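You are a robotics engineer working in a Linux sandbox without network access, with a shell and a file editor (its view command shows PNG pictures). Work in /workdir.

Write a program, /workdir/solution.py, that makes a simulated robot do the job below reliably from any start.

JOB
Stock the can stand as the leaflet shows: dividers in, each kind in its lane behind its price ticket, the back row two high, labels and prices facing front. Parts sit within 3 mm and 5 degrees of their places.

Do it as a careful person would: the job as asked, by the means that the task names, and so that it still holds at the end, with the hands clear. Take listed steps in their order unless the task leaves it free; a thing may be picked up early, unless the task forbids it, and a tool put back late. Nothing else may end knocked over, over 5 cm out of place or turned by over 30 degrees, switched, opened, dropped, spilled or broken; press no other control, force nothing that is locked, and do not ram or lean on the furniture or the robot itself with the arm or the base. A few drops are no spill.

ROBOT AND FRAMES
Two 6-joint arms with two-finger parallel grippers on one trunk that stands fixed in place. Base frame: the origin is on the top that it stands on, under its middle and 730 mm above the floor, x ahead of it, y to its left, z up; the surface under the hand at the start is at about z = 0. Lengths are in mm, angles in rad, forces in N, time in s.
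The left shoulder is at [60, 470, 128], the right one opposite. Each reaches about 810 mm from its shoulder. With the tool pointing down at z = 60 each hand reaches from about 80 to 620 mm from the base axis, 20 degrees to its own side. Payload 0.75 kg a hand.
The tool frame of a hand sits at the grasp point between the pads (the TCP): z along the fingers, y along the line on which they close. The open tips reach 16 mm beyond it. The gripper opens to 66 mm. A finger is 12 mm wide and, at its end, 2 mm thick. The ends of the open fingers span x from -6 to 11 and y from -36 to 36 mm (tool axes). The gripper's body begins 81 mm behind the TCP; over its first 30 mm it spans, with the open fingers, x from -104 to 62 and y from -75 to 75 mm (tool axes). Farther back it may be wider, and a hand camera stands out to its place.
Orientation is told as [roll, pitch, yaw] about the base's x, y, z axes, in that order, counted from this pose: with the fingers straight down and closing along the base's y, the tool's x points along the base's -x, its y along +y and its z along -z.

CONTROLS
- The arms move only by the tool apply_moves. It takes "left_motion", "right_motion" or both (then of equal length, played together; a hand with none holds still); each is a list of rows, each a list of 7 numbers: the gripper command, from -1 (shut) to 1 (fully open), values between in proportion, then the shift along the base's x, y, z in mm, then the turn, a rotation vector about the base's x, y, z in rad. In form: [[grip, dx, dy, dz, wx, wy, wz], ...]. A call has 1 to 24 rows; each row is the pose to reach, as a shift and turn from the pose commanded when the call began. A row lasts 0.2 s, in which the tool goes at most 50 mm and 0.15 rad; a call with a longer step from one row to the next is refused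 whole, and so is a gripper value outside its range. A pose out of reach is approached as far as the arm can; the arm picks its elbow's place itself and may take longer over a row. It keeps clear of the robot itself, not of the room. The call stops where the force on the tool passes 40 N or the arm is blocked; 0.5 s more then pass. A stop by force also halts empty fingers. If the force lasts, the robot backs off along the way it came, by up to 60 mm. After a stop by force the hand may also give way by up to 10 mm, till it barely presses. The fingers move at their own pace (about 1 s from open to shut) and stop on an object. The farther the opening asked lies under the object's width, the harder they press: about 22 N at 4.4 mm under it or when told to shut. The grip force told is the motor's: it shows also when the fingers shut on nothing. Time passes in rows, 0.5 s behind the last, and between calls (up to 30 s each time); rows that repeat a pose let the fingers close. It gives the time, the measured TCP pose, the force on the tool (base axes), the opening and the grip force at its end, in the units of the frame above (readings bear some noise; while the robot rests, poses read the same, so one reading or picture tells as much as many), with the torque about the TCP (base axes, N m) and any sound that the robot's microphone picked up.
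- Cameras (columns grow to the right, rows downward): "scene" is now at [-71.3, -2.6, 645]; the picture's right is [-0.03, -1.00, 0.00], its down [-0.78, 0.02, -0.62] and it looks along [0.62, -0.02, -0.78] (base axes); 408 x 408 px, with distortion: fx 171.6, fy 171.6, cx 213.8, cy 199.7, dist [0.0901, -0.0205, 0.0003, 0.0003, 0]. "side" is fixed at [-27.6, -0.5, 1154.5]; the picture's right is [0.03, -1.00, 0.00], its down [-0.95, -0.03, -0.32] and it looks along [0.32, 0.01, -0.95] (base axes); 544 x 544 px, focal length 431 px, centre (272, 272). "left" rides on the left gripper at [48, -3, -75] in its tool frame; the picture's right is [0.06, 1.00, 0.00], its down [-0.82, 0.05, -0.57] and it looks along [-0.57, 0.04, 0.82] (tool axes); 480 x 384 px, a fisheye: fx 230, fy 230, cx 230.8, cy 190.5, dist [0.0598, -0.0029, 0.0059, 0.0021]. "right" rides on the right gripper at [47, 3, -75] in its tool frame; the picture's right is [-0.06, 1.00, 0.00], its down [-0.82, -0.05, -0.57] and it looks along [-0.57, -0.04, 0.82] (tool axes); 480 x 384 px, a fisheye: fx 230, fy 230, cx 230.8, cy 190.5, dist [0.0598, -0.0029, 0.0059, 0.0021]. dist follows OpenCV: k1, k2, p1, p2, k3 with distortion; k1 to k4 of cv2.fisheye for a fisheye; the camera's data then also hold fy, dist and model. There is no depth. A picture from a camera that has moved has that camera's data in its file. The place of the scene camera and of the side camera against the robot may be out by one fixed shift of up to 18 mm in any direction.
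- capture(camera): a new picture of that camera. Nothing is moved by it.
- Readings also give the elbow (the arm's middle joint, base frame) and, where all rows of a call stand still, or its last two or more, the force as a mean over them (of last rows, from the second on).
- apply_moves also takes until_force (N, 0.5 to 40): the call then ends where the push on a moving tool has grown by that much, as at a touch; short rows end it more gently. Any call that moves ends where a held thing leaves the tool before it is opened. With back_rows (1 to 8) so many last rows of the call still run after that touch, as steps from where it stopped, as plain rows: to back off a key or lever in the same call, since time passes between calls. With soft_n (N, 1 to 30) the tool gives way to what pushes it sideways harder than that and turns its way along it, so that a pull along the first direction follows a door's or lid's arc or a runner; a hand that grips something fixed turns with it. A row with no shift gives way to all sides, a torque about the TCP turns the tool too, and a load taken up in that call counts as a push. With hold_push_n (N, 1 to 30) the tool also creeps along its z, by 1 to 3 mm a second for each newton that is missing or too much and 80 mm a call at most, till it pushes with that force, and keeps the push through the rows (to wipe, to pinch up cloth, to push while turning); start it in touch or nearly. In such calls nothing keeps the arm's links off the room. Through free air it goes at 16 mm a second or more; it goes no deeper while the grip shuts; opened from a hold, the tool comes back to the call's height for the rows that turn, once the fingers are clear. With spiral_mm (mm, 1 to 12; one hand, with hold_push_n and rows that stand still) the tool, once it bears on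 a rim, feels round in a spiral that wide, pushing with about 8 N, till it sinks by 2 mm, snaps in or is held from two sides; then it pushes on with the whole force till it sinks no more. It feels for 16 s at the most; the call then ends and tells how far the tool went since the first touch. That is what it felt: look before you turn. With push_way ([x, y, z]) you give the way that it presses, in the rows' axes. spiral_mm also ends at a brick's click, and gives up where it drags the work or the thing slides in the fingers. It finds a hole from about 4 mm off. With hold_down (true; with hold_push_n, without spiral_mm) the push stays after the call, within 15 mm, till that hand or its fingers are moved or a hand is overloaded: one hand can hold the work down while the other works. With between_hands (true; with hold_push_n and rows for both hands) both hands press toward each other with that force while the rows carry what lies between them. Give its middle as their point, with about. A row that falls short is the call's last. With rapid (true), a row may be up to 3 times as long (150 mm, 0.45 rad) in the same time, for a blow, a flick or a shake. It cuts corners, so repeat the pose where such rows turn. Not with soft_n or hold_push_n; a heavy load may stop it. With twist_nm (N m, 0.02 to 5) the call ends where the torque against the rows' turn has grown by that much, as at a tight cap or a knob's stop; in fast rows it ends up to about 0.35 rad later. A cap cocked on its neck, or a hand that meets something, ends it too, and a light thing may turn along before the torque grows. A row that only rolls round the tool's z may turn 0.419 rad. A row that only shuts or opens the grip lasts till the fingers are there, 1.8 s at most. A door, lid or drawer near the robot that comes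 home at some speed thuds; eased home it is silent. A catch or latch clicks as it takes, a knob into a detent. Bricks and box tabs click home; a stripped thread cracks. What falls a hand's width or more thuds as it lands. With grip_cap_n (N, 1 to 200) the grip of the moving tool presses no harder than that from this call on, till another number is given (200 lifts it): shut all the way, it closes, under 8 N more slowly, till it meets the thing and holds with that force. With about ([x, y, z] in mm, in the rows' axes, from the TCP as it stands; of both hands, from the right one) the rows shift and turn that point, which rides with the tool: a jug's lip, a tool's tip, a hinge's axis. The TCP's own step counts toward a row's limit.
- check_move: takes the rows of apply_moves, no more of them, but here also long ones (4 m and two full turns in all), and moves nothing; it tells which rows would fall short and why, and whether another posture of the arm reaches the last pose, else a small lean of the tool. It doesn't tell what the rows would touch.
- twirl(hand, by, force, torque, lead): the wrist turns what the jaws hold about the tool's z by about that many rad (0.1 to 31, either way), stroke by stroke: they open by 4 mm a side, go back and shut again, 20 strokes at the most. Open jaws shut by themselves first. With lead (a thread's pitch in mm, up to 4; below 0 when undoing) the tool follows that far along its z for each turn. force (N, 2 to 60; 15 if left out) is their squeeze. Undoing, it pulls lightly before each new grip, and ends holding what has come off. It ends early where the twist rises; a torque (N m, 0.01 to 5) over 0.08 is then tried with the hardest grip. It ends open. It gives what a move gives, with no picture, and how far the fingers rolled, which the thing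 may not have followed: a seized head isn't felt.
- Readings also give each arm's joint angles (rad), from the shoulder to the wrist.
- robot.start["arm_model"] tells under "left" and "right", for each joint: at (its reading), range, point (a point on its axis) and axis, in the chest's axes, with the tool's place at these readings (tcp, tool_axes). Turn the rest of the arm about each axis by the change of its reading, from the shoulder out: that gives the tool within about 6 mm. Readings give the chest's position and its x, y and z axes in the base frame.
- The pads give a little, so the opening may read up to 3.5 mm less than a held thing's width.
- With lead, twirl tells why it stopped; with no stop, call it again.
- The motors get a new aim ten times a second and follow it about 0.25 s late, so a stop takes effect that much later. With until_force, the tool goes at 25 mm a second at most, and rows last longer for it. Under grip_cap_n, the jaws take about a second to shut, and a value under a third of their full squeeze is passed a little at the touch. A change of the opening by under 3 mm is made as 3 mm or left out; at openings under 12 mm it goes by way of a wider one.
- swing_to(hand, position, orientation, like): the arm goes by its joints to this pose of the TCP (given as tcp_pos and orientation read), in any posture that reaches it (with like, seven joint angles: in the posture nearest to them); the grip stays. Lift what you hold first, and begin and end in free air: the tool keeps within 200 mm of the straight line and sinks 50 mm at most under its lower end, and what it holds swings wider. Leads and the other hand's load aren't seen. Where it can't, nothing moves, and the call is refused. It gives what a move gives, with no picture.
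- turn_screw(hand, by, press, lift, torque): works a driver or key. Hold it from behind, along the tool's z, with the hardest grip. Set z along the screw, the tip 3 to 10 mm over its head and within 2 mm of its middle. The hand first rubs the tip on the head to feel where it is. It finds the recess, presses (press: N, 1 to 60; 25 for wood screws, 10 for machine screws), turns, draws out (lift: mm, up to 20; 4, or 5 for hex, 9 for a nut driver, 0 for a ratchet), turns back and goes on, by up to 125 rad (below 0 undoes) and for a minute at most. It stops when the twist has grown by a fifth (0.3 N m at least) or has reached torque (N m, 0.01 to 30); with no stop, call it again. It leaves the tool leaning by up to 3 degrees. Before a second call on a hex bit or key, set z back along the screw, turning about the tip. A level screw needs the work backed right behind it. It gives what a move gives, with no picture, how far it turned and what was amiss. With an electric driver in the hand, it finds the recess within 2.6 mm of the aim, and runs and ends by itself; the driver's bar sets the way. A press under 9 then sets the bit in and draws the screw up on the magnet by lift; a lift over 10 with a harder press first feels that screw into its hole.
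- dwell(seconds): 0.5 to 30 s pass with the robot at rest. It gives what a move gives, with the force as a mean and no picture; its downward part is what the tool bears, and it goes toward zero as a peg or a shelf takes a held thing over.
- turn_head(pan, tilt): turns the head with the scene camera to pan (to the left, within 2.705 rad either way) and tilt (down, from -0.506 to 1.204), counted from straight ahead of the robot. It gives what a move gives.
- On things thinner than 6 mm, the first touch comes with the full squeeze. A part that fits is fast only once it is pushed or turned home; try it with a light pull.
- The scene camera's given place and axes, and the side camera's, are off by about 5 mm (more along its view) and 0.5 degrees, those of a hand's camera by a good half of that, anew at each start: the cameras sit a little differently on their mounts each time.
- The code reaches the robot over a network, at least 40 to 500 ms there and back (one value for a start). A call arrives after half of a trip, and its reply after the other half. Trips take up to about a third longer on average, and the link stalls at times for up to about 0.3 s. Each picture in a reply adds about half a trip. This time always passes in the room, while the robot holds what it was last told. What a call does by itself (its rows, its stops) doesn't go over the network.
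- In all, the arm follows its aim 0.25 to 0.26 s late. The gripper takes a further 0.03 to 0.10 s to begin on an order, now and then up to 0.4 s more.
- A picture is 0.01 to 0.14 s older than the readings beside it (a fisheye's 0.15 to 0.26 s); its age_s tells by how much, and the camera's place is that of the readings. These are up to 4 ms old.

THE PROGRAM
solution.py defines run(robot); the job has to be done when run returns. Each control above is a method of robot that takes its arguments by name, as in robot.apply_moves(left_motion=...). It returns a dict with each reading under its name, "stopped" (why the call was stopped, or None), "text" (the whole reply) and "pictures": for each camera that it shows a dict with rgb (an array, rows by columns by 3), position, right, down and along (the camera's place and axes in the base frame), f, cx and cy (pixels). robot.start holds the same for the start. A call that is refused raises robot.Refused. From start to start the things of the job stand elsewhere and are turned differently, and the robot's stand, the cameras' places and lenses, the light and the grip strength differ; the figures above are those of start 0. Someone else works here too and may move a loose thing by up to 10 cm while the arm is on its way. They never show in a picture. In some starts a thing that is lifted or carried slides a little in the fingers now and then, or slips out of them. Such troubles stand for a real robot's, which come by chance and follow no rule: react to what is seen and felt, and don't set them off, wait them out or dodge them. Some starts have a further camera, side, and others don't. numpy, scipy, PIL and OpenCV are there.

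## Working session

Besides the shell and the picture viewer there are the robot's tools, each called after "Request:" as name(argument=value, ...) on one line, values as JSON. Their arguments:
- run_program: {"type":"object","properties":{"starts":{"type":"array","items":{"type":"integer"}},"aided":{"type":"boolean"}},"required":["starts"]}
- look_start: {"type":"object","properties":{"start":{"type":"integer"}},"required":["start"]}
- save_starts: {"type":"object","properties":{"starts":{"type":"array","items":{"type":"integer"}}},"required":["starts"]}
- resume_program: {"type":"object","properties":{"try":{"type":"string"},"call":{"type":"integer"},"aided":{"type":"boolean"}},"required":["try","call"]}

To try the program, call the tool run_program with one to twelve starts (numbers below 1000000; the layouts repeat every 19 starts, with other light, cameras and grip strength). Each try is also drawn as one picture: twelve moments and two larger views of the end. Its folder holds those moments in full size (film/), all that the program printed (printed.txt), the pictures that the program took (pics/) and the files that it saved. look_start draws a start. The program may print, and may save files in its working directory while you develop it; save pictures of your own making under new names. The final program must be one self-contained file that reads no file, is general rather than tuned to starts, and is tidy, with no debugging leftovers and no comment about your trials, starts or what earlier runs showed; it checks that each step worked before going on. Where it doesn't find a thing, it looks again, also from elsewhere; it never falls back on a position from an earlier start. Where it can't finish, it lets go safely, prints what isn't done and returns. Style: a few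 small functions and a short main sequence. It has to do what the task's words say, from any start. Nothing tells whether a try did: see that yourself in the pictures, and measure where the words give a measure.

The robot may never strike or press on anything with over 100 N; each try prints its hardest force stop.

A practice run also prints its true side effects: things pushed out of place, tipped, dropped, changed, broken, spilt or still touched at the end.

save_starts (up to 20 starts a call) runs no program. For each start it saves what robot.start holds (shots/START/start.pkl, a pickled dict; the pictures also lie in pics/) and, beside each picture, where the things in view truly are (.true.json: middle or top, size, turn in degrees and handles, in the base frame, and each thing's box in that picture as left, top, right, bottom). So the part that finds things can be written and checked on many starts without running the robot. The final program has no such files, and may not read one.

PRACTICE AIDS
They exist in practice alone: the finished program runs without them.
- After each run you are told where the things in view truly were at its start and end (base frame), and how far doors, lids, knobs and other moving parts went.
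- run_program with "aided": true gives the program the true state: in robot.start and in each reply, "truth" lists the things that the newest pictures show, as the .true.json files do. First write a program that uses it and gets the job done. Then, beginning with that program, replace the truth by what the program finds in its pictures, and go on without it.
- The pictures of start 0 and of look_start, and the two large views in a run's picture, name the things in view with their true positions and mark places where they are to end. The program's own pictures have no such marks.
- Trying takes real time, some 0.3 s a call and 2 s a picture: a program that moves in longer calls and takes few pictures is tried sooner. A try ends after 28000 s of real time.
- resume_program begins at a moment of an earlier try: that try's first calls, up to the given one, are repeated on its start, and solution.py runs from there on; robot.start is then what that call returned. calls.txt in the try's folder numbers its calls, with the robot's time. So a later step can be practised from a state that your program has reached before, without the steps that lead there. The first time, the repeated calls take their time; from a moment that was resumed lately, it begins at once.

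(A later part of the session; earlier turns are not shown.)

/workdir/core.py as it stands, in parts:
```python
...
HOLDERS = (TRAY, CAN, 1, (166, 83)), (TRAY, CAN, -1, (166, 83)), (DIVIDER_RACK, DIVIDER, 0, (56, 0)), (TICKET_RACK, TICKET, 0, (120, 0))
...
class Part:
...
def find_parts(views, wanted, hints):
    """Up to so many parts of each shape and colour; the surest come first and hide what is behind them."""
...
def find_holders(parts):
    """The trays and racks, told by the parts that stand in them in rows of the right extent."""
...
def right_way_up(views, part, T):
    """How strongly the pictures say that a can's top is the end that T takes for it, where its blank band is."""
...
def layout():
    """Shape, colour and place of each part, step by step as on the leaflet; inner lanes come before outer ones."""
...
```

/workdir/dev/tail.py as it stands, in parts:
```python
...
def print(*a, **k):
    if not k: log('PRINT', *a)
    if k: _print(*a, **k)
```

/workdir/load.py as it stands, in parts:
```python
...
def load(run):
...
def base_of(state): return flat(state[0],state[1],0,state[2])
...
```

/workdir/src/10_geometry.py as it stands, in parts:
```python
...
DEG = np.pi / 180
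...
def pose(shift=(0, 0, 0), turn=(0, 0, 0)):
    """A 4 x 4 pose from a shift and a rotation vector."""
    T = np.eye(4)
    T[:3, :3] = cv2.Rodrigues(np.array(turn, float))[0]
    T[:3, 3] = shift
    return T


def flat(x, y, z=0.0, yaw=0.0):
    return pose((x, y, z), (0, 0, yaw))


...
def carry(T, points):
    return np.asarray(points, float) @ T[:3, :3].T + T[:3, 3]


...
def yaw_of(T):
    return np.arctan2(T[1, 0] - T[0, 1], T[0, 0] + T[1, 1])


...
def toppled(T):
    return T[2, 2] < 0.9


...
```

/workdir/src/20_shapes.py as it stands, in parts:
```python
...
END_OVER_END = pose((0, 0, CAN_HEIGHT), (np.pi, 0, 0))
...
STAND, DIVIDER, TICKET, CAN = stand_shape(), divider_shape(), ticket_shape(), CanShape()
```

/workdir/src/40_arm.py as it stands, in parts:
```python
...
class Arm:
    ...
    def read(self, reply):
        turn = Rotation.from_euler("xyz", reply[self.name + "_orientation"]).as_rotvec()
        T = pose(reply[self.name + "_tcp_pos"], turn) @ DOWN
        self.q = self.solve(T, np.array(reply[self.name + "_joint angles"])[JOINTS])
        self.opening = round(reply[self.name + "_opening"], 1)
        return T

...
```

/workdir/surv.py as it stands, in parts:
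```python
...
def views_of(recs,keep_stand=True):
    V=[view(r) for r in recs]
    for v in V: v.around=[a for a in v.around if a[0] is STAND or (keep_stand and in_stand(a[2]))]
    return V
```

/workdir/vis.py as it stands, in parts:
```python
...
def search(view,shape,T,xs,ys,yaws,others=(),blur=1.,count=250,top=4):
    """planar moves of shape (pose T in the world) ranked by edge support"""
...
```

```bash
cd /workdir && cat src/70_skills.py src/80_job.py; cat dev/tail.py dev/m2.py
```

```text
# ---------------------------------------------------------------- looking at parts

LOOKOUTS = (170, 120), (80, 120), (50, 220), (130, 220), (220, 220), (310, 230), (370, 390), (280, 400), (190, 400), (110, 390)


def survey(scene, height):
    """Looks over the table with both hands and notes all parts but those that are known to be in the stand."""
    views = []
    for arm in scene.arms:
        arm.set_grip(OPEN)
        for ahead, y in LOOKOUTS:
            travel(scene, arm, hand_pose((arm.shoulder[0] + ahead, arm.side * y, height), 0, 0))
            views.append(scene.look(arm))
    hints = [(part.shape, part.colour, part.pose) for part in scene.parts] + layout()
    scene.parts = [part for part in scene.resting() if in_stand(part.pose)]
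    for view in views:
        view.around = [thing for thing in view.around if thing[0] is STAND or thing[0] in scene.parts]
    wanted = collections.Counter((shape, colour) for shape, colour, _ in layout())
    wanted.subtract((part.shape, part.colour) for part in scene.parts)
    for part in find_parts(views, wanted, hints):
        scene.parts.append(part)
        if toppled(part.pose):
            part.pose = max(part.pose, part.pose @ END_OVER_END, key=functools.partial(right_way_up, views, part))
        elif part.shape is CAN:
            part.pose = part.pose @ flat(0, 0, 0, label_turn(views, part, part.pose, expected=False))
    scene.holders = scene.holders or find_holders(scene.parts)


def leeway(part, shift):
    """How a resting part may lie off its noted pose; a slot of the stand leaves it only its own plane."""
    if toppled(part.pose):
        return doubt((1.5, shift, shift), (3, 1.5, 0.05), pose(part.shape.middle))
    if part.shape is CAN and stacked(part.pose):
        return doubt((min(shift, 2.0), min(shift, 2.0), 1.2), (2, 2, 0.05), pose((0, 0, 30)))
    if part.shape is CAN:
        return doubt((shift, shift, 0.3 if in_stand(part.pose) else 1.0), (0.1, 0.1, 0.05))
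    if in_stand(part.pose):
        return doubt((0.4, 0.8, 3), (5, 0.7, 0.4)) if part.shape is TICKET else doubt((0.8, 0.4, 3), (0.4, 1.5, 0.2))
    turn = min(shift, 6.0)
    return doubt((shift, shift, 0.6), (1.2, 0.6, turn) if part.shape is DIVIDER else (0.8, 1.5, turn))


def sight(scene, view, part, shift):
    """Corrects a resting part's pose from a picture, or finds that the part is missing."""
    fit = relocate(view, part.shape, part.pose, leeway(part, shift), leeway(part, 9.0), part)
    hits, count = tint_counts(view, part.shape, part.colour, fit.pose, part)
    if fit.amount < 10 or fit.support < (0.36 if hits + 3 > 0.4 * count else 0.58):
        part.missing = True
        raise Trouble(f"the {part} is not where it was")
    part.pose = fit.pose


def glimpse(view, part, shift):
    """Corrects the pose of a part that is mostly hidden, if enough of it shows."""
    fit = locate(view, part.shape, part.pose, leeway(part, shift), part)
    if fit.amount > 12 and fit.support > 0.55:
        part.pose = fit.pose


def inspect(scene, arm, part, grasp):
    """Looks at a part from just before its grasp, and notes where it is and which way it faces."""
    back, aside, up = HANDLING[part.shape].peek
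    tips = part.pose @ grasp
    level = flat(*tips[:3, 3], heading_of(tips))
    point = carry(level, (-back, aside * np.sign(carry(inv(level), arm.shoulder)[1]), up))
    upright = hand_pose(point, heading_of(tips), 12 * DEG)
    if part.shape is TICKET:
        heading = yaw_of(part.pose) + np.sign(carry(inv(part.pose), arm.shoulder)[1]) * -40 * DEG
        upright = hand_pose(carry(flat(*tips[:3, 3], heading), (-35, 0, 55)), heading, 15 * DEG)
    arm.set_grip(OPEN)
    travel(scene, arm, upright if part.shape is not CAN and strain(arm, upright) < 5 else moved(tips, point - tips[:3, 3]))
    view = scene.look(arm)
    sight(scene, view, part, 4.0)
    if part.shape is CAN:
        part.pose = part.pose @ flat(0, 0, 0, label_turn([view], part, part.pose))


def squared(shape, hold):
    """A part's pose in the hand, made to lie evenly between the pads."""
    across = hold[1, :3] * (1, 1, 0) if shape is CAN else hold[1, :3].round()
    hold = pose(turn=np.cross(hold[:3, :3] @ across, (0, 1, 0))) @ hold
    hold[1, 3] = 0
    return hold


def check_hold(scene, arm):
    """Looks at the part in the hand and notes how it sits in the fingers."""
    part = arm.held
    view = scene.look(arm)
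    if abs(arm.opening - HANDLING[part.shape].width + 1) > (5 if part.shape is CAN else 1.9):
        arm.lose()
    arm.hold = squared(part.shape, arm.hold)
    fit_hold(view, arm, *((0.2, 0.37) if part.shape is DIVIDER else (1.8, 0.48)))
    return view


def fit_hold(view, arm, slide, good):
    """Notes where a picture shows the held part, which can slide and turn only along the pads."""
    aside, roll = (0.8, 0.3) if arm.held.shape is CAN else (0.2, 0.1)
    near, wide = (doubt((far, aside, far), (roll, min(1.5 * far, 8), roll), inv(arm.hold)) for far in (slide, 9.0))
    fit = relocate(view, arm.held.shape.lifted, arm.tips @ arm.hold, near, wide, arm.held, good)
    if fit.support > 0.35:
        arm.hold = inv(arm.tips) @ fit.pose


def watch(scene, arm):
    """Has the other hand see how the part sits lengthwise, which the holding hand's own camera cannot."""
    helper = scene.other(arm)
    if helper.parked:
        helper.set_grip(OPEN)
        route(scene, helper, hand_pose((50, arm.tips[1, 3] + helper.side * 205, 160), -helper.side * 80 * DEG, 25 * DEG))
    fit_hold(scene.look(helper), arm, 3.0, 0.6)


# ---------------------------------------------------------------- taking and putting

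DIVIDER_APPROACH = -7, 0, 112
DAB_AIM = 0.1, 0.2, 0


def take(scene, arm, part, grasp):
    """Grips a part and lifts it out of whatever it stands in."""
    upright, above = not toppled(part.pose), top_of(part) - (part.pose @ grasp)[2, 3] + 12
    travel(scene, arm, drawn_up(part.pose @ grasp, above))
    sight(scene, scene.look(arm), part, 1.5 if upright else 5.0)
    tips = part.pose @ grasp
    if upright:
        tips[:3, :3] = (flat(0, 0, 0, yaw_of(part.pose)) @ grasp)[:3, :3]
    arm.set_grip(handling_of(part).opening)
    arm.settle(drawn_up(tips, above), 2.0)
    arm.glide(tips, pace=12.0)
    arm.settle(tips, 1.2)
    arm.set_grip(SHUT)
    arm.held, arm.hold = part, inv(arm.tips) @ part.pose
    arm.glide(raised(arm.tips, clear_height(scene, part, part.pose, 25) + 8), pace=12.0)
    view = check_hold(scene, arm)
    if part.shape is CAN and upright:
        turn = label_turn([view], part, arm.tips @ arm.hold)
        arm.hold = arm.hold @ flat(0, 0, 0, turn)
        if abs(turn) > 10 * DEG:
            raise Trouble(f"the {part} sits in the hand the wrong way round")


def top_of(part):
    return carry(part.pose, part.shape.shell)[:, 2].max()


def clear_height(scene, part, T, least=0):
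    """How far above T a part is clear of the things around it."""
    return next(h for h in range(least, 400, 3) if scene.clearance(carry(raised(T, h), part.shape.shell), part) > 5.5)


def line_up(scene, arm, goal, within):
    """Brings the part in the hand to just above a pose, by sight."""
    arm.glide(raised(goal, 7) @ inv(arm.hold), pace=12.0)
    check_hold(scene, arm)
    arm.settle(raised(goal, 6.5), within, arm.hold)


def height_over(arm, T):
    return (arm.tips @ arm.hold - T)[2, 3]


def press(arm, *goals):
    """Moves the part in the hand through poses, as far as it goes."""
    arm.glide(*[goal @ inv(arm.hold) for goal in goals], pace=6.0, free=False)


def to_and_fro(way, reaches):
    return [np.outer(np.interp(range(1, 23), (0, 6, 17, 22), (0, reach, -reach, 0)), way) for reach in reaches]


def work_down(arm, goal, sways, depth=4.0):
    """Shifts the part in the hand over a pose and sways it down to that height; tells whether it got there."""
    shift = (goal - arm.tips @ arm.hold)[:2, 3]
    for sway in sways:
        arm.feel(shift, sway * (1 if sway[0] @ shift >= 0 else -1), depth)
        shift = np.zeros(2)
        if height_over(arm, goal) < 0:
            return True
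    return False


def enter_slot(scene, arm, rim, across):
    """Lowers the part onto the mouth of its slot and feels to both sides; tells whether it sank in."""
    line_up(scene, arm, rim, 1.0)
    arm.dip(max(2.5, height_over(arm, rim) - 1.5))
    return work_down(arm, raised(rim, -3.2), to_and_fro(across, (1.5, 1.5, 2.2, 3.0, 3.5)))


def seat_ticket(scene, arm, target):
    """Enters the slot with the nearer corner first, and works the ticket down along the slot's nearer end."""
    near = np.sign(arm.shoulder[1])
    corner = pose((0, 25 * near, 0))
    tipped = target @ corner @ pose(turn=(-7 * DEG * near, 0, 0)) @ inv(corner)
    if enter_slot(scene, arm, moved(tipped, (0, -3 * near, LIP_TOP - target[2, 3])), (1, 0)):
        work_down(arm, moved(target, (0, 2 * near, 6)), to_and_fro((0, 1), (1.0, 1.0, 1.5, 2.0, 2.5)))
    return height_over(arm, target) < 7


def seat_divider(scene, arm, target):
    """Enters the gap in the middle rail clear of the back wall, slides to that wall, and goes down along it."""
    watch(scene, arm)
    arm.settle(moved(target, DIVIDER_APPROACH), 2.0, arm.hold)
    if enter_slot(scene, arm, moved(target, (-7, 0, RAIL_TOP - target[2, 3])), (0, 1)):
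        for x, z in (-6, 38), (2, 33), (1, -4):
            press(arm, moved(target, (x, 0, z)))
    return height_over(arm, target) < 7


def set_down(scene, arm, target):
    """Stands the part on a level floor."""
    over = raised(target, clear_height(scene, arm.held, target))
    arm.glide(over @ inv(arm.hold), pace=12.0)
    arm.settle(over, 1.5, arm.hold)
    line_up(scene, arm, target, 0.9)
    for _ in range(2):
        if height_over(arm, target) > 1.2:
            arm.dip(height_over(arm, target) + 2, free=False)
    return height_over(arm, target) < 3


def nest(scene, arm, target):
    """Dabs the can onto the one below until its foot drops into that one's rim, a closer fit than the arm can aim for."""
    lower = min(scene.resting(), key=lambda part: np.linalg.norm((part.pose - raised(target, -CAN_HEIGHT))[:3, 3]))
    for dab in range(12):
        arm.glide(flat(*lower.pose[:2, 3], target[2, 3] + CAN_FOOT + 8) @ inv(arm.hold), pace=12.0)
        glimpse(check_hold(scene, arm), lower, 1.0)
        if apart(lower.pose, target) > 2.2:
            lower.placed = False
            raise Upset(f"the lower {lower} has shifted")
        rim = flat(*lower.pose[:2, 3], target[2, 3] + CAN_FOOT)
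        search = np.clip(0.2 * dab - 0.2, 0, 1.1) * np.array([np.cos(2.4 * dab), np.sin(2.4 * dab), 0])
        arm.settle(moved(rim, carry(flat(0, 0, 7.5, heading_of(arm.tips)), search + DAB_AIM)), 0.7, arm.hold, height=5.0)
        arm.dip(height_over(arm, rim) + 5, free=False)
        if height_over(arm, rim) < -0.8:
            check_hold(scene, arm)
            if height_over(arm, rim) < -1.5:
                return True
        arm.dip(-12, free=False)
        arm.glide(raised(rim, 24) @ inv(arm.hold), pace=12.0)
    return False


def put(scene, arm, target):
    """Carries the part in the hand to a target, sets it down or into its slot, and lets go."""
    part = arm.held
    seat = nest if stacked(target) else {TICKET: seat_ticket, DIVIDER: seat_divider}.get(part.shape, set_down)
    seat = seat if in_stand(target) else set_down
    over = moved(target, DIVIDER_APPROACH) if seat is seat_divider else raised(target, clear_height(scene, part, target) + 16)
    for _ in range(5):
        try:
            route(scene, arm, over @ inv(arm.hold))
            check_hold(scene, arm)
            if seat(scene, arm, target):
                return let_go(arm, target)
        except Upset:
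            raise
        except Trouble as trouble:
            if not arm.held:
                raise
            print(trouble)
        lift_clear(scene, arm)
    raise Trouble(f"the {part} does not go into its place")


def lift_clear(scene, arm):
    arm.glide(raised(arm.tips, clear_height(scene, arm.held, arm.tips @ arm.hold, 15)), pace=12.0)


def let_go(arm, target):
    """Opens the fingers and draws them up and off the part."""
    part, arm.held = arm.held, None
    opening, loose = handling_of(part).opening, part.shape is CAN or not in_stand(target)
    part.pose = moved(target, loose * gap(target, arm.tips @ arm.hold) * (1, 1, 0, 0, 0, 1))
    arm.set_grip(opening)
    arm.glide(drawn_up(arm.tips, top_of(part) + 14 - arm.tips[2, 3]), pace=12.0)


def stand_up(scene, part):
    """Stands a fallen can on the table; if its top end cannot be got at, it is first laid down there."""
    for _ in range(3):
        _, arm, grasp, target = plan(scene, [part], table_places(scene, part, range(0, 360, 30)))
        take(scene, arm, part, grasp)
        put(scene, arm, target)
        if not toppled(target):
            return
    raise Trouble(f"the {part} still lies on its side")


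# ---------------------------------------------------------------- the job

def layout():
    """Shape, colour and place of each part, step by step as on the leaflet; inner lanes come before outer ones."""
    lanes = ("yellow", PITCH / 2), ("red", -PITCH / 2), ("green", -1.5 * PITCH), ("blue", 1.5 * PITCH)
    front, back = (LIP_BACK + RAIL_FRONT) / 2, (RAIL_BACK + WALL_FRONT) / 2
    places = [(DIVIDER, "white", flat((LIP_BACK + WALL_FRONT) / 2, y, 8)) for y in (-PITCH, 0, PITCH)]
    places += [(TICKET, colour, flat(TICKET_SLOT, y, 13.3)) for colour, y in sorted(lanes, key=lambda lane: -lane[1])]
    for x, z in (back, BACK_FLOOR), (front, FRONT_FLOOR), (back, BACK_FLOOR + CAN_HEIGHT - CAN_FOOT):
        places += [(CAN, colour, flat(x, y, z)) for colour, y in lanes]
    return places


def is_at(T, place, within):
    """Whether a part at T sits in a place; a can that is nested on another one is centred by that."""
    miss = gap(T, place)
    return apart(T, place) < within + 3 * stacked(place) and miss[2] > -within - 0.5 and np.linalg.norm(miss[3:]) < 1.6 * within * DEG


def occupants(scene, place):
    return [part for part in scene.resting() if np.linalg.norm((part.pose - place)[:3, 3]) < 20]


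def open_places(scene):
    return [entry for entry in layout() if not any(part.placed for part in occupants(scene, entry[2]))]


def fill(scene, shape, colour, place):
    """Brings a part to its place, by way of a stopover where that is needed, and sees that it sits there."""
    parts = [part for part in occupants(scene, place) or scene.resting()
             if (part.shape, part.colour, part.placed) == (shape, colour, False)]
    if not parts:
        raise Trouble(f"no {colour} {shape.name} was found")
    for _ in range(6):
        part, arm, grasp, target = plan(scene, parts, [place])
        known = part.pose
        inspect(scene, arm, part, grasp)
        if not is_at(part.pose, place, 2.0) and abs(wrap(yaw_of(part.pose) - yaw_of(known))) < 8 * DEG:
            take(scene, arm, part, grasp)
            put(scene, arm, target)
            inspect(scene, arm, part, grasp)
            parts = [part]
        part.placed = is_at(part.pose, place, 2.0)
        if part.placed:
            return
    raise Trouble(f"the {part} is not in its place")


def review(scene):
    """Looks at the full stand from its front; a front or top can that seems out of place has to be seen to again."""
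    views = []
    for arm, y in itertools.product(scene.arms, (130, 40)):
        arm.set_grip(OPEN)
        travel(scene, arm, hand_pose((-60, arm.side * y, 200), -arm.side * 25 * DEG, 25 * DEG))
        views.append(scene.look(arm))
    for _, colour, place in layout()[-8:]:
        for part in occupants(scene, place):
            score, T = judge(views, CAN, colour, part.pose, part)
            part.placed = score > 0.35 and is_at(T @ flat(0, 0, 0, label_turn(views, part, T)), place, 2.8)


def withdraw(scene):
    """Frees both hands after a mishap, standing what they still hold on the table, and takes them up."""
    for arm in scene.arms:
        if arm.held:
            lift_clear(scene, arm)
            spots = [flat(-100, arm.side * y, 0, yaw_of(arm.tips @ arm.hold)) for y in (80, 0, 160, -80)]
            put(scene, arm, arm.held.pose if toppled(arm.held.pose) else (vacant(scene, arm.held, spots, 85) or spots)[0])
        elif not arm.parked:
            arm.set_grip(max(arm.grip, min(OPEN, arm.opening + 10)))
            arm.glide(raised(arm.tips, np.clip(170 - arm.tips[2, 3], 10, 70)), pace=12.0)


def stock(scene):
    """Fills the places in their order; after each mishap it looks over the table anew, from another height."""
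    mishaps, known = collections.Counter(), bool(scene.parts)
    while places := open_places(scene):
        fallen = [part for part in scene.resting() if toppled(part.pose)]
        try:
            if not known:
                withdraw(scene)
                survey(scene, (200, 170, 220, 150)[mishaps[len(places)] % 4])
            elif fallen:
                stand_up(scene, fallen[0])
            else:
                fill(scene, *places[0])
            known = not (known and fallen)
        except Trouble as trouble:
            mishaps[len(places)] += 1
            if mishaps[len(places)] > 5:
                raise
            print(trouble)
            known = False


def finish(scene):
    """Takes both hands clear of the work and tells what is not done."""
    try:
        if open_places(scene):
            withdraw(scene)
        for arm in scene.arms:
            park(scene, arm)
    except Trouble as trouble:
        print(trouble)
    for shape, colour, place in open_places(scene):
        print(f"Not done: the {colour} {shape.name} at {place[:3, 3].round()} mm in the stand")


def run(robot):
    scene = Scene(robot)
    try:
        find_stand(scene)
        for arm in scene.arms:
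            calibrate_arm(scene, arm)
        stock(scene)
        review(scene)
        stock(scene)
    except (Trouble, robot.Refused) as trouble:
        print(trouble)
    finish(scene)

# ================= dev logging
import pickle, time, sys, os
np.set_printoptions(precision=1, suppress=True, linewidth=170)
LOG = dict(views=[], moves=[]); LF = open('dev.txt', 'w'); CLOCK = [0, 0]
def log(*a): print(f'[{CLOCK[1]} {CLOCK[0]:.0f}s]', *a, file=LF, flush=True)
def d6(v): return np.r_[v[:3], np.degrees(v[3:])]
class Spy:
    def __init__(s, r): s.r = r; s.start = r.start; s.Refused = r.Refused; s.truth = r.start.get('truth')
    def __getattr__(s, n):
        def f(**k):
            r = getattr(s.r, n)(**k); CLOCK[1] += 1; CLOCK[0] = r.get('clock', CLOCK[0]); s.truth = r.get('truth', s.truth)
            if n == 'capture':
                p = r['pictures'][k['camera']]; LOG['views'].append(dict(pic={a: b for a, b in p.items() if a != 'rgb'}, cam=k['camera'], truth=r.get('truth'), call=CLOCK[1], fits=[]))
            else:
                s.last = r
                if r.get('stopped') or any(w in r['text'] for w in ('sound', 'short', 'heard', 'left the')): log('TEXT', [l for l in r['text'].split('\n') if not l.startswith(('left_', 'right_', 'chest', 'head', 'clock')) and 'allow a turn' not in l])
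            return r
        return f
_look, _locate, _command, _capture = Scene.look, locate, Arm.command, Scene.capture
def shape_name(s): return {id(STAND): 'STAND', id(CAN): 'CAN', id(DIVIDER): 'DIVIDER', id(TICKET): 'TICKET'}.get(id(s), 'FINGERS')
def capture(self, camera):
    v = _capture(self, camera); v.rec = LOG['views'][-1]; v.rec['pose'] = v.pose
    v.rec['around'] = [(shape_name(s), P, g, getattr(k, 'colour', None)) for k, s, P, g in v.around]
    return v
def look(self, arm, *a, **k):
    before = arm.tips; v = _look(self, arm, *a, **k)
    v.rec.update(pose=v.pose, mount=arm.mount, opening=arm.opening, state=self.state.copy(), q=arm.q, held=arm.held and (shape_name(arm.held.shape), arm.hold, arm.held.colour))
    log('look', arm.name, 'sure' if v.sure else 'UNSURE', 'sup %.2f amt %.0f' % (v.fit.support, v.fit.amount), 'bias', d6(six(arm.bias)), 'jump', d6(gap(before, arm.tips)))
    return v
def locate(view, shape, prior, spread, *a, **k):
    f = _locate(view, shape, prior, spread, *a, **k)
    if hasattr(view, 'rec'): view.rec['fits'].append(dict(shape=shape_name(shape), cam=view.pose, prior=prior, spread=spread, pose=f.pose, support=f.support, amount=f.amount))
    return f
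def command(self, aims, *a, **k):
    q0, lag0 = self.q, self.aim - self.q
    try: _command(self, aims, *a, **k)
    finally: LOG['moves'].append(dict(arm=self.name, q0=q0, lag0=lag0, aims=aims, q=self.q, held=self.held is not None, call=CLOCK[1], opening=self.opening, force=self.robot.last[self.name + '_contact_force']))
_glide = Arm.glide
def glide(self, *goals, **k):
    _glide(self, *goals, **k); log('  glide', self.name, goals[-1][:3, 3], 'miss', d6(gap(goals[-1], self.tips)), 'op %.1f' % self.opening, 'F', self.robot.last[self.name + '_contact_force'])
Scene.look, Scene.capture, Arm.command, Arm.glide = look, capture, command, glide
def dev(main):
    def run(robot):
        LOG['start'] = {k: v for k, v in robot.start.items() if k != 'pictures'}; t = time.time()
        try: main(Spy(robot))
        finally: pickle.dump(LOG, open('dev.pkl', 'wb')); log('real %.0f s, cpu %.0f' % (time.time() - t, time.process_time()))
    return run
def truth_near(scene, part):
    base = flat(*scene.state[:2], 0, scene.state[2]); c = carry(part.pose, (0, 0, {CAN: 44, DIVIDER: 45, TICKET: 20}[part.shape]))
    ts = [(np.linalg.norm(carry(base, t['centre']) - c), i, t) for i, t in enumerate(scene.robot.truth or [])]
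    if not ts or min(ts)[0] > 30: return ''
    t = min(ts)[2]; return 'TRUE %s yaw %d tilt %d z %s' % (np.array(t['centre']), t['yaw'] + 90, t['tilt'], t['foot_top_z'][0])
def wrapped(name, after=None, before=None):
    f = globals()[name]
    def g(*a, **k):
        if before: before(*a, **k)
        r = f(*a, **k)
        if after: after(r, *a, **k)
        return r
    globals()[name] = g
SC = []
wrapped('plan', after=lambda r, sc, *a: log('PLAN', r[0], r[1].name, 'head %.0f tilt %.0f' % (heading_of(r[2]) / DEG, np.arccos(-r[2][2, 2]) / DEG), 'from', d6(six(r[0].pose))[[0, 1, 2, 5]], 'to', d6(six(r[3]))[[0, 1, 2, 5]]))
_relocate = relocate
def relocate(view, *a):
    f = _relocate(view, *a); fs = view.rec['fits']
    if fs[-1]['pose'] is not f.pose: fs[-2:] = fs[-1], fs[-2]
    elif len(fs) > 1 and fs[-2]['prior'] is fs[-1]['prior']: log(' WIDE fit wins over %.2f' % fs[-2]['support'])
    return f
_sight0 = sight
def sight(sc, view, part, *a):
    ok = False
    try: _sight0(sc, view, part, *a); ok = True
    finally: _sight(ok, view, part)
def _sight(r, view, part, *a):
    f = view.rec['fits'][-1]; log(' sight', part, r, 'sup %.2f amt %.0f' % (f['support'], f['amount']), 'tint', tint_counts(view, part.shape, part.colour, f['pose'], part), 'pose', d6(six(f['pose'])), 'step', d6(gap(f['prior'], f['pose'])), truth_near(SC[0], part))
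def _hold(r, sc, arm):
    f = LOG['views'][-1]['fits'][-1]
    log(' hold', 'sup %.2f amt %.0f op %.1f' % (f['support'], f['amount'], arm.opening), 'step', d6(gap(inv(arm.tips) @ f['prior'], inv(arm.tips) @ f['pose'])), 'pose', d6(six(arm.tips @ arm.hold)), truth_near(sc, Part(arm.held.shape, '', arm.tips @ arm.hold)))
wrapped('check_hold', after=_hold); wrapped('watch', after=_hold, before=lambda *a: log('WATCH'))
wrapped('label_turn', after=lambda r, *a, **k: log(' label %.0f match %.2f' % (r / DEG, label_turn.match)))
wrapped('survey', after=lambda r, sc, *a: [log(' found', p, '%.2f' % p.score, d6(six(p.pose))[[0, 1, 2, 5]], 'LYING' * int(toppled(p.pose))) for p in sc.parts if not p.placed])
for n in 'take', 'put', 'let_go': wrapped(n, before=lambda *a, n=n: log(n.upper()))
def spy_move(name):
    f = getattr(Arm, name)
    def g(self, *a, **k):
        P = self.hold if self.held else np.eye(4); b = self.tips @ P; f(self, *a, **k)
        log('  ' + name, np.round(np.r_[a[0], np.abs(a[1]).max(), a[2]] if name == 'feel' else a[0], 1), 'did', d6(gap(b, self.tips @ P)), 'at', d6(six(self.tips @ P))[:6 if self.held else 3], 'Fz', self.robot.last[self.name + '_contact_force'][2])
    setattr(Arm, name, g)
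for n in 'nudge', 'dip', 'feel': spy_move(n)
wrapped('enter_slot', after=lambda r, sc, arm, *a: log('ENTER', arm.held, r))
wrapped('work_down', after=lambda r, arm, *a: log('WORK', r))
_print = print
def print(*a, **k):
    if not k: log('PRINT', *a)
    if k: _print(*a, **k)
_run = run
_Scene_init = Scene.__init__
def _init(self, robot): _Scene_init(self, robot); SC.append(self)
Scene.__init__ = _init
wrapped('fill', before=lambda sc, shape, colour, place: log('=====', colour, shape.name, place[:3, 3]))
wrapped('nest', after=lambda r, sc, arm, t: log('NEST', arm.held, r, d6(gap(t, arm.tips @ arm.hold))))
wrapped('review', before=lambda *a: log('REVIEW')); wrapped('withdraw', before=lambda *a: log('WITHDRAW'))
wrapped('glimpse', after=lambda r, view, part, s: _sight('glimpse', view, part))
def main(robot):
    try: _run(robot)
    finally: LOG['state'] = SC[0].state; LOG['parts'] = [(p.shape.name, p.colour, p.pose, p.placed) for p in SC[0].parts]
run = dev(main)
```

```bash
cd /workdir && tail -15 src/20_shapes.py; head -22 src/30_vision.py; cat surv.py t81.py t82.py t9.py load.py; cat dev/m4.py; ls runs | tail -15
```

```text
    return shape


def leaning(slope):
    """The pose of a can on its side whose middle is over the origin and whose lower end is on the table."""
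    height = CAN_HEIGHT / 2 * abs(np.sin(slope)) + CAN_RADIUS * np.cos(slope)
    return pose((0, 0, height), (0, 90 * DEG - slope, 0)) @ pose((0, 0, -CAN_HEIGHT / 2))


ON_ITS_SIDE = leaning(0.0)
END_OVER_END = pose((0, 0, CAN_HEIGHT), (np.pi, 0, 0))
BODY, BOUNDS = body_shape(), bounds_shape()
TRAY, DIVIDER_RACK, TICKET_RACK = holder_shape(244, 160, 35, 3.5), holder_shape(82, 92, 24), holder_shape(156, 63, 20)
STAND, DIVIDER, TICKET, CAN = stand_shape(), divider_shape(), ticket_shape(), CanShape()


# ---------------------------------------------------------------- fitting shapes to pictures

class View:
    """A picture, its lens, its camera's pose, and the things known to stand in the way."""

    def __init__(self, picture, white=1.0):
        self.rgb = picture["rgb"]
        self.pose = frame(picture["position"], [picture["right"], picture["down"], picture["along"]])
        self.fisheye = picture.get("model") == "fisheye"
        self.dist = np.concatenate([picture.get("dist", []), np.zeros(4)])
        self.focal = np.array([picture["f"], picture.get("fy", picture["f"])])
        self.centre = np.array([picture["cx"], picture["cy"]]) - 0.5
        smooth = cv2.GaussianBlur(np.float32(self.rgb / white), (0, 0), 0.7)
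        self.hsv = cv2.split(cv2.cvtColor(smooth / 255, cv2.COLOR_RGB2HSV))
        log = np.log(smooth + 40)
        red, green, blue = log.transpose(2, 0, 1)
        self.tones = np.dstack([log.mean(2), 0.7 * (red - green), 0.7 * (blue - (red + green) / 2)])
        self.in_hand, self.around, self.edge_maps = [], [], {}

    def pixels(self, T, points):
        """Where points of the frame T show."""
from load import *
import re
def surveys(run):
    """[(call, views, base)] of all surveys of a run"""
    L=load('runs/'+run); txt=open(f'runs/{run}/dev.txt').read()
    calls=sorted({int(c) for c in re.findall(r'\[(\d+) \d+s\]  found',txt)}); R=[r for r in L['views'] if 'mount' in r]
    return L,[(c,[r for r in R if r['call']<=c][-16:]) for c in calls]
def views_of(recs,keep_stand=True):
    V=[view(r) for r in recs]
    for v in V: v.around=[a for a in v.around if a[0] is STAND or (keep_stand and in_stand(a[2]))]
    return V
# offline: surveys with fallen cans
from surv import *
import time
for run,call in ('026_start7',642),('026_start0',434),('026_start0',930):
    L=load('runs/'+run); R=[r for r in L['views'] if 'mount' in r and r['call']>call][:16]; V=views_of(R); t=time.time()
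    wanted=collections.Counter((s,c) for s,c,_ in layout()); wanted.subtract((a[1],a[0][0]) for a in V[0].around[1:])
    print(run,call,{(k[0].name,k[1]):n for k,n in wanted.items() if n})
    for p in find_parts(V,wanted,layout()):
        o=''
        if toppled(p.pose): o='up %.2f vs %.2f axis'%(right_way_up(V,p,p.pose),right_way_up(V,p,p.pose@END_OVER_END))+str(p.pose[:3,2].round(2)*100)
        print('  ',p,'%.2f'%p.score,carry(p.pose,CAN.middle),o)
    print('  %.0f s'%(time.time()-t))
# dry run: can fallen cans be righted?
from t9 import *
rng=np.random.default_rng(1)
for s in 0,7,13:
    sc=mk(s); p=next(p for p in sc.parts if p.shape is CAN); n=0
    while n<7:
        T=flat(rng.uniform(-150,180),rng.uniform(-400,400),0,rng.uniform(-np.pi,np.pi))@ON_ITS_SIDE; P=carry(T,CAN.shell)
        if STAND.distance(P).min()<1 or in_stand(T@pose(CAN.middle)) or any(q.shape.distance(carry(inv(q.pose),P)).min()<10 for q in sc.parts if q is not p): continue
        n+=1; p.pose=T; o=f'{s} {carry(T,CAN.middle)[:2]} ax {T[:2,2]*100}'; t=time.time()
        for i in range(3):
            try: _,arm,g,target=plan(sc,[p],table_places(sc,p,range(0,360,30)))
            except Trouble: o+=' FAIL'; break
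            o+=' | %s tilt %.0f wrist %s -> %s'%(arm.name,np.degrees(np.arccos(-g[2,2])),*[np.array(wrist_angles(arm.wrist(X@g),X@g)) for X in (p.pose,target)]); p.pose=target
            if not toppled(target): break
        print(o,'%.0fs'%(time.time()-t))
# offline dry run of the planner on all layouts
from load import *
import types,time,sys
LAY=pickle.load(open('layouts.pkl','rb'))
def mk(s):
    base,P=LAY[s]; st=pickle.load(open(f'shots/{s}/start.pkl','rb')); sc=Scene(types.SimpleNamespace(start=st)); sc.state[:2]=base[:2,3]
    sc.parts=[Part(SH[n],k,T) for n,k,T in P]
    def get(k): return [p for p in sc.parts if p.shape is CAN and p.colour==k]
    b,r,y,g=map(get,('blue','red','yellow','green'))
    def add(k,a,b_,c,yaw): sc.parts.append(Part(CAN,k,flat(*(a.pose+b_.pose-c.pose)[:3,3],yaw)))
    b.sort(key=lambda p:p.pose[0,3]); r.sort(key=lambda p:-p.pose[1,3]); y.sort(key=lambda p:p.pose[0,3]); g.sort(key=lambda p:p.pose[0,3])
    add('red',b[0],r[1],r[0],yaw_of(r[1].pose)+.3); add('yellow',y[0],y[1],g[1],yaw_of(y[0].pose)-.3); add('green',g[0],y[1],g[1],yaw_of(g[0].pose)+.3)
    return sc
if __name__=='__main__':
  for s in map(int,sys.argv[1:]) if len(sys.argv)>1 else LAY:
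    sc=mk(s); out=[]; t=time.time()
    for shape,colour,place in layout():
        ch=None; o=colour[0]+shape.name[0]
        for i in range(4):
            parts=[p for p in sc.parts if (p.shape,p.colour,p.placed)==(shape,colour,False)]
            try: part,arm,grasp,target=plan(sc,[ch] if ch else parts,[place])
            except Trouble: o+=' FAIL'; part=ch or parts[0]; part.pose=place; break
            o+=':%s%.0f/%.0f'%(arm.name[0].upper(),heading_of(grasp)/DEG,np.degrees(np.arccos(-grasp[2,2])))+'/%.0f'%np.linalg.norm(arm.wrist(target@grasp)); part.pose=target; ch=part
            if target is place: break
        part.placed=True; out.append(o)
    print(s,'%.0fs'%(time.time()-t),*out)
import pickle,glob,cv2,numpy as np,os
import core
from core import *
np.set_printoptions(precision=1,suppress=True,linewidth=170)
SH=dict(STAND=STAND,CAN=CAN,DIVIDER=DIVIDER,TICKET=TICKET)
def load(run):
    L=pickle.load(open(run+'/dev.pkl','rb'))
    fs=sorted([f for f in glob.glob(run+'/pics/*.png') if not os.path.basename(f).startswith('000_')],key=lambda f:int(os.path.basename(f).split('_')[0]))
    fs=fs[len(fs)-len(L['views']):]
    for f,v in zip(fs,L['views']):
        assert v['cam'] in f; v['file']=f
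    for cam in 'left','right':
        R=[r for r in L['views'] if 'mount' in r and r['cam']==cam]
        if len(R)>2:
            w=colour_cast([view(r) for r in R[:3]])
            for r in R[3:]: r['white']=w
    return L
def view(rec):
    p=dict(rec['pic']); p['rgb']=cv2.imread(rec['file'])[...,::-1].copy()
    v=View(p,rec.get('white',1.0))
    if rec.get('pose') is not None: v.pose=rec['pose']
    v.around=[((k,i),SH[s],P,g) if s!="STAND" else (STAND,STAND,P,g) for i,(s,P,g,k) in enumerate(rec["around"]) if s in SH]
    if 'mount' in rec:
        v.in_hand=[('arm',finger_shape(rec['opening']),inv(rec['mount']),1.5)]
        if rec.get('held'): v.in_hand.append(('held',SH[rec['held'][0]],inv(rec['mount'])@rec['held'][1],2.0))
    v.rec=rec
    return v
def draw(v,items,scale=2,flip=True,text=None):
    im=cv2.resize(v.rgb[...,::-1],None,fx=scale,fy=scale,interpolation=cv2.INTER_CUBIC)
    for shape,T,col in items:
        s=shape.edges(v.eye(T))[:,0]
        for u in v.pixels(T,s):
            x,y=((u+.5)*scale-.5).round().astype(int)
            if 0<=x<im.shape[1] and 0<=y<im.shape[0]: im[y,x]=col
    if flip and v.fisheye: im=im[::-1,::-1].copy()
    if text: cv2.putText(im,text,(3,14),cv2.FONT_HERSHEY_SIMPLEX,0.5,(0,255,255),1)
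    return im
KINDS={'herring can':'blue','pineapple can':'yellow','tomato paste can':'red','baked beans can':'green'}
def truth_parts(truth,base):
    out=[]
    for t in truth:
        n=t['name']; m=np.array(t['centre'],float); yaw=np.radians(t['yaw']+90)
        if n=='divider': s,k,h=DIVIDER,'white',45
        elif 'ticket' in n: s,k,h=TICKET,n.split()[0],20
        else: s,k,h=CAN,KINDS[n],44
        out.append((s,k,base@flat(m[0],m[1],m[2]-h,yaw)))
    return out
def base_of(state): return flat(state[0],state[1],0,state[2])
RUNS=['runs/007_start1','runs/007_start9']+[f'runs/008_start{s}' for s in (0,4,10,14,5,7)]
def all_truth(L):
    d={}
    for r in L['views']:
        for t in r['truth'] or []: d[(t['name'],)+tuple(t['centre'])]=t
    return list(d.values())
def true_base(L):
    """base->stand from the true places of seated dividers/tickets"""
    b=base_of(L['state']); xs,ys=[],[]
    for t in all_truth(L):
        c=carry(b,t['centre'])
        if t['name']=='divider' and t['foot_top_z'][0]==8 and t['tilt']==0 and abs(c[0]-91)<9 and abs(c[1])<80:
            ys.append(t['centre'][1]-round(c[1]/PITCH)*PITCH); xs.append(t['centre'][0]-92)
    return flat(-max(xs),-np.median(ys))
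_Scene_init = Scene.__init__
def _init(self, robot): _Scene_init(self, robot); SC.append(self)
Scene.__init__ = _init
wrapped('fill', before=lambda sc, shape, colour, place: log('=====', colour, shape.name, place[:3, 3]))
wrapped('stand_up', before=lambda sc, p: log('STANDUP', p, carry(p.pose, CAN.middle), p.pose[:3, 2] * 100), after=lambda r, sc, p: log('STOOD', p, truth_near(sc, p)))
wrapped('withdraw', before=lambda *a: log('WITHDRAW'))
_handling_of = handling_of; LAYING = []
def handling_of(part): return FALLEN_CAN if part in LAYING else _handling_of(part)
def orbit(scene, part):
    for arm in scene.arms:
        arm.set_grip(OPEN); d = part.pose[:3, 3] - arm.shoulder; ahead = np.arctan2(d[1], d[0])
        for h in (-140, -100, -50, 0, 50, 100, 140):
            h = ahead + h * DEG
            for tilt in 15, 0:
                T = hand_pose(carry(flat(*part.pose[:2, 3], 0, h), (-60, 0, 112)), h, tilt * DEG)
                if strain(arm, T) < 8 and scene.clearance(carry(T, hand_points(OPEN))) > 10:
                    travel(scene, arm, T); sight(scene, scene.look(arm), part, 3.0); break
def lay(scene, part, rng):
    LAYING.append(part)
    try:
        for _ in range(400):
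            T = flat(rng.uniform(-150, 150), rng.uniform(-290, 290), 0, rng.uniform(-np.pi, np.pi)) @ ON_ITS_SIDE
            P = carry(T, CAN.shell)
            if STAND.distance(P).min() < 7 or in_stand(T @ pose(CAN.middle)) or any(p.shape.distance(carry(inv(p.pose), P)).min() < 45 for p in scene.resting() if p is not part): continue
            c = [(grasp_costs(scene, a, part, part.pose) + grasp_costs(scene, a, part, T), a) for a in scene.arms]
            c, arm = min(c, key=lambda x: x[0].min())
            if c.min() < 7: break
        else: raise Trouble('no place to lay')
        log('LAY', part, arm.name, carry(T, CAN.middle), T[:3, 2] * 100, 'cost %.1f' % c.min())
        take(scene, arm, part, FALLEN_CAN.grasps[c.argmin()][0]); put(scene, arm, T)
    finally: LAYING.clear()
def recover(scene):
    for n in range(5):
        try:
            withdraw(scene); survey(scene, (200, 170, 220, 150)[n % 4])
            fallen = [p for p in scene.resting() if toppled(p.pose)]
            if not fallen: return
            stand_up(scene, fallen[0])
        except Trouble as t: print(t)
def main(robot):
    scene = Scene(robot); rng = np.random.default_rng(int(robot.start['right_tcp_pos'][0] * 10))
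    find_stand(scene)
    for arm in scene.arms: calibrate_arm(scene, arm)
    survey(scene, 200)
    listed = [t for v in LOG['views'] for t in v['truth'] or []]
    for shape, colour, place in layout()[7:11]:
        try:
            base = flat(*scene.state[:2], 0, scene.state[2])
            parts = [p for p in scene.resting() if p.shape is CAN and p.colour == colour and any(np.linalg.norm(carry(base, t['centre']) - carry(p.pose, CAN.middle)) < 25 for t in listed)]
            part, arm, grasp, target = plan(scene, parts, stopovers(scene, parts[0]))
            inspect(scene, arm, part, grasp); take(scene, arm, part, grasp); put(scene, arm, target)
            orbit(scene, part); lay(scene, part, rng)
        except Trouble as t: print(t)
        recover(scene)
        for _ in range(2):
            here = [p for p in scene.resting() if p.shape is CAN and abs(p.pose[1, 3]) < 150 and not in_stand(p.pose) and not toppled(p.pose) and p.colour == colour]
            if not here: break
            others = [p for p in scene.parts if p.shape is CAN and p.colour == colour and p is not here[0]]
            for p in others: p.placed = True
            try: fill(scene, shape, colour, place); log('FILLED', truth_near(scene, here[0]))
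            except Trouble as t: print(t); recover(scene)
            for p in others: p.placed = False
    finish(scene)
run = dev(main)
028_start26
028_start28
028_start32
029_start38
029_start39
029_start41
029_start42
029_start43
029_start44
029_start45
029_start46
029_start47
029_start48
030_start19
030_start22
```

```bash
cd /workdir && cat > t83.py <<'EOF'
# offline: surveys (20 views) with fallen cans
from surv import *
import time,sys
def offline(run,call,show=True):
    L=load('runs/'+run); R=[r for r in L['views'] if 'mount' in r and r['call']>call][:20]; V=views_of(R); t=time.time()
    wanted=collections.Counter((s,c) for s,c,_ in layout()); wanted.subtract((a[1],a[0][0]) for a in V[0].around[1:])
    print(run,call,{(k[0].name,k[1]):n for k,n in wanted.items() if n})
    P=find_parts(V,wanted,layout()); base=base_of(R[-1]['state'])
    tr={(t['name'],)+tuple(t['centre']):t for r in R for t in r['truth'] or []}
    for t_ in tr.values():
        if t_['tilt']>5: print('   TRUE',t_['name'],carry(base,t_['centre']),'tilt',t_['tilt'],'yaw',t_['yaw'])
    for p in P:
        o=''
        if toppled(p.pose): o='up %.2f vs %.2f axis'%(right_way_up(V,p,p.pose),right_way_up(V,p,p.pose@END_OVER_END))+str(p.pose[:3,2].round(2)*100)
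        if o or show: print('  ',p,'%.2f'%p.score,carry(p.pose,p.shape.middle),o)
    print('  %.0f s'%(time.time()-t), len(P),'of',sum(wanted.values()))
    return L,V,P
if __name__=='__main__':
    for a in sys.argv[1:]:
        run,call=a.split(':'); offline(run,int(call))
EOF
grep -n "WITHDRAW" runs/029_start42/dev.txt runs/029_start45/dev.txt | head; (python3 t83.py 029_start42:796 > /tmp/a.txt &  python3 t83.py 029_start45:548 > /tmp/b.txt; wait); cat /tmp/a.txt /tmp/b.txt
```

```text
runs/029_start42/dev.txt:15:[18 36s] WITHDRAW
runs/029_start42/dev.txt:444:[335 747s] WITHDRAW
runs/029_start42/dev.txt:726:[532 1150s] WITHDRAW
runs/029_start42/dev.txt:1095:[792 1656s] WITHDRAW
runs/029_start42/dev.txt:1143:[837 1727s] WITHDRAW
runs/029_start42/dev.txt:1191:[880 1825s] WITHDRAW
runs/029_start42/dev.txt:1239:[923 1919s] WITHDRAW
runs/029_start42/dev.txt:1287:[966 2017s] WITHDRAW
runs/029_start42/dev.txt:1335:[1009 2108s] WITHDRAW
runs/029_start45/dev.txt:15:[18 34s] WITHDRAW
029_start42 796 {('can', 'green'): 1, ('can', 'blue'): 1}
   TRUE baked beans can [ 198.5 -320.8   47. ] tilt 58 yaw -111.0
   blue can 0.62 [-55.1 470.6  49.7] 
   green can 0.76 [ 195.  -319.5   50.7] up 3.11 vs 1.67 axis[14. 82. 56.]
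  99 s 2 of 2
029_start45 548 {('can', 'yellow'): 1, ('can', 'red'): 1, ('can', 'green'): 1, ('can', 'blue'): 1}
   TRUE pineapple can [ -65.7 -354.    30. ] tilt 90 yaw -99.0
   red can 0.77 [ 54.8 446.3  48.6] 
   blue can 0.57 [137.4 454.   48.7] 
   green can 0.52 [  27.  -343.    48.9] 
   yellow can 0.70 [ -62.5 -353.6   30.3] up 2.85 vs 2.25 axis[-99.  15.  -1.]
  76 s 4 of 4
```

```bash
cd /workdir && cat > t84.py <<'EOF'
from load import *
import re
for d in sorted(glob.glob('runs/02[89]_start*')+glob.glob('runs/030_start*')):
    txt=open(d+'/dev.txt').read().split('\n'); F=[l for l in txt if ' found ' in l]
    if not F: continue
    c=F[0].split()[0]; F=[l for l in F if l.split()[0]==c]; P=[]
    for l in F:
        m=re.search(r'found (\w+) (\w+) [\d.]+ \[(.*?)\]',l); x,y,z,w=map(float,m[3].split())
        P.append(Part({'can':CAN,'divider':DIVIDER,'ticket':TICKET}[m[2]],m[1],flat(x,y,z,w*DEG)))
    H=find_holders(P); o=[]
    for holder, shape, side, extent in HOLDERS:
        spots = [part.pose[:2, 3] for part in P if part.shape is shape and side * part.pose[1, 3] >= 0]
        o.append(np.sort(cv2.minAreaRect(np.float32(spots).reshape(-1, 2))[1])[::-1].round())
    print(d[5:],len(P),len(H),*o,[int(yaw_of(T)/DEG) for _,T in H])
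print(cv2.minAreaRect(np.float32([]).reshape(-1,2)))
EOF
python3 t84.py
```

```text
028_start19 19 4 [166.  84.] [167.  84.] [56.  0.] [119.   0.] [179, 173, 77, 163]
028_start20 19 4 [167.  83.] [167.  84.] [56.  0.] [122.   1.] [173, 6, 100, 167]
028_start22 19 4 [167.  84.] [167.  84.] [56.  0.] [123.   0.] [171, 175, 86, 170]
028_start23 19 4 [166.  83.] [169.  84.] [56.  1.] [119.   0.] [163, 176, 84, 176]
028_start25 19 4 [166.  84.] [167.  84.] [56.  1.] [120.   0.] [178, 7, 101, 178]
028_start26 19 4 [167.  84.] [167.  84.] [56.  1.] [119.   0.] [5, 0, 96, 179]
028_start28 19 4 [167.  84.] [167.  84.] [56.  0.] [121.   0.] [7, 179, 102, 176]
028_start32 19 4 [167.  84.] [165.  84.] [56.  0.] [122.   0.] [5, 174, 61, 9]
029_start38 19 4 [167.  84.] [166.  83.] [56.  0.] [119.   0.] [179, 173, 77, 163]
029_start39 19 4 [167.  84.] [166.  84.] [56.  0.] [119.   1.] [173, 6, 101, 167]
029_start41 19 4 [167.  84.] [167.  84.] [56.  0.] [121.   8.] [171, 176, 86, 169]
029_start42 19 4 [166.  83.] [170.  84.] [56.  0.] [119.   1.] [163, 176, 84, 176]
029_start43 19 4 [167.  84.] [167.  84.] [56.  0.] [120.   1.] [172, 171, 79, 175]
029_start44 19 4 [165.  84.] [168.  84.] [57.  0.] [121.   0.] [178, 7, 101, 178]
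029_start45 19 4 [167.  84.] [167.  83.] [57.  1.] [118.   0.] [5, 0, 96, 179]
029_start46 19 4 [167.  84.] [167.  84.] [56.  0.] [120.   1.] [162, 178, 93, 9]
029_start47 19 4 [166.  84.] [167.  83.] [56.  0.] [120.   0.] [7, 179, 103, 176]
029_start48 19 4 [166.  84.] [167.  83.] [56.  1.] [118.   0.] [4, 6, 104, 156]
((0.0, 0.0), (0.0, 0.0), 0.0)
```

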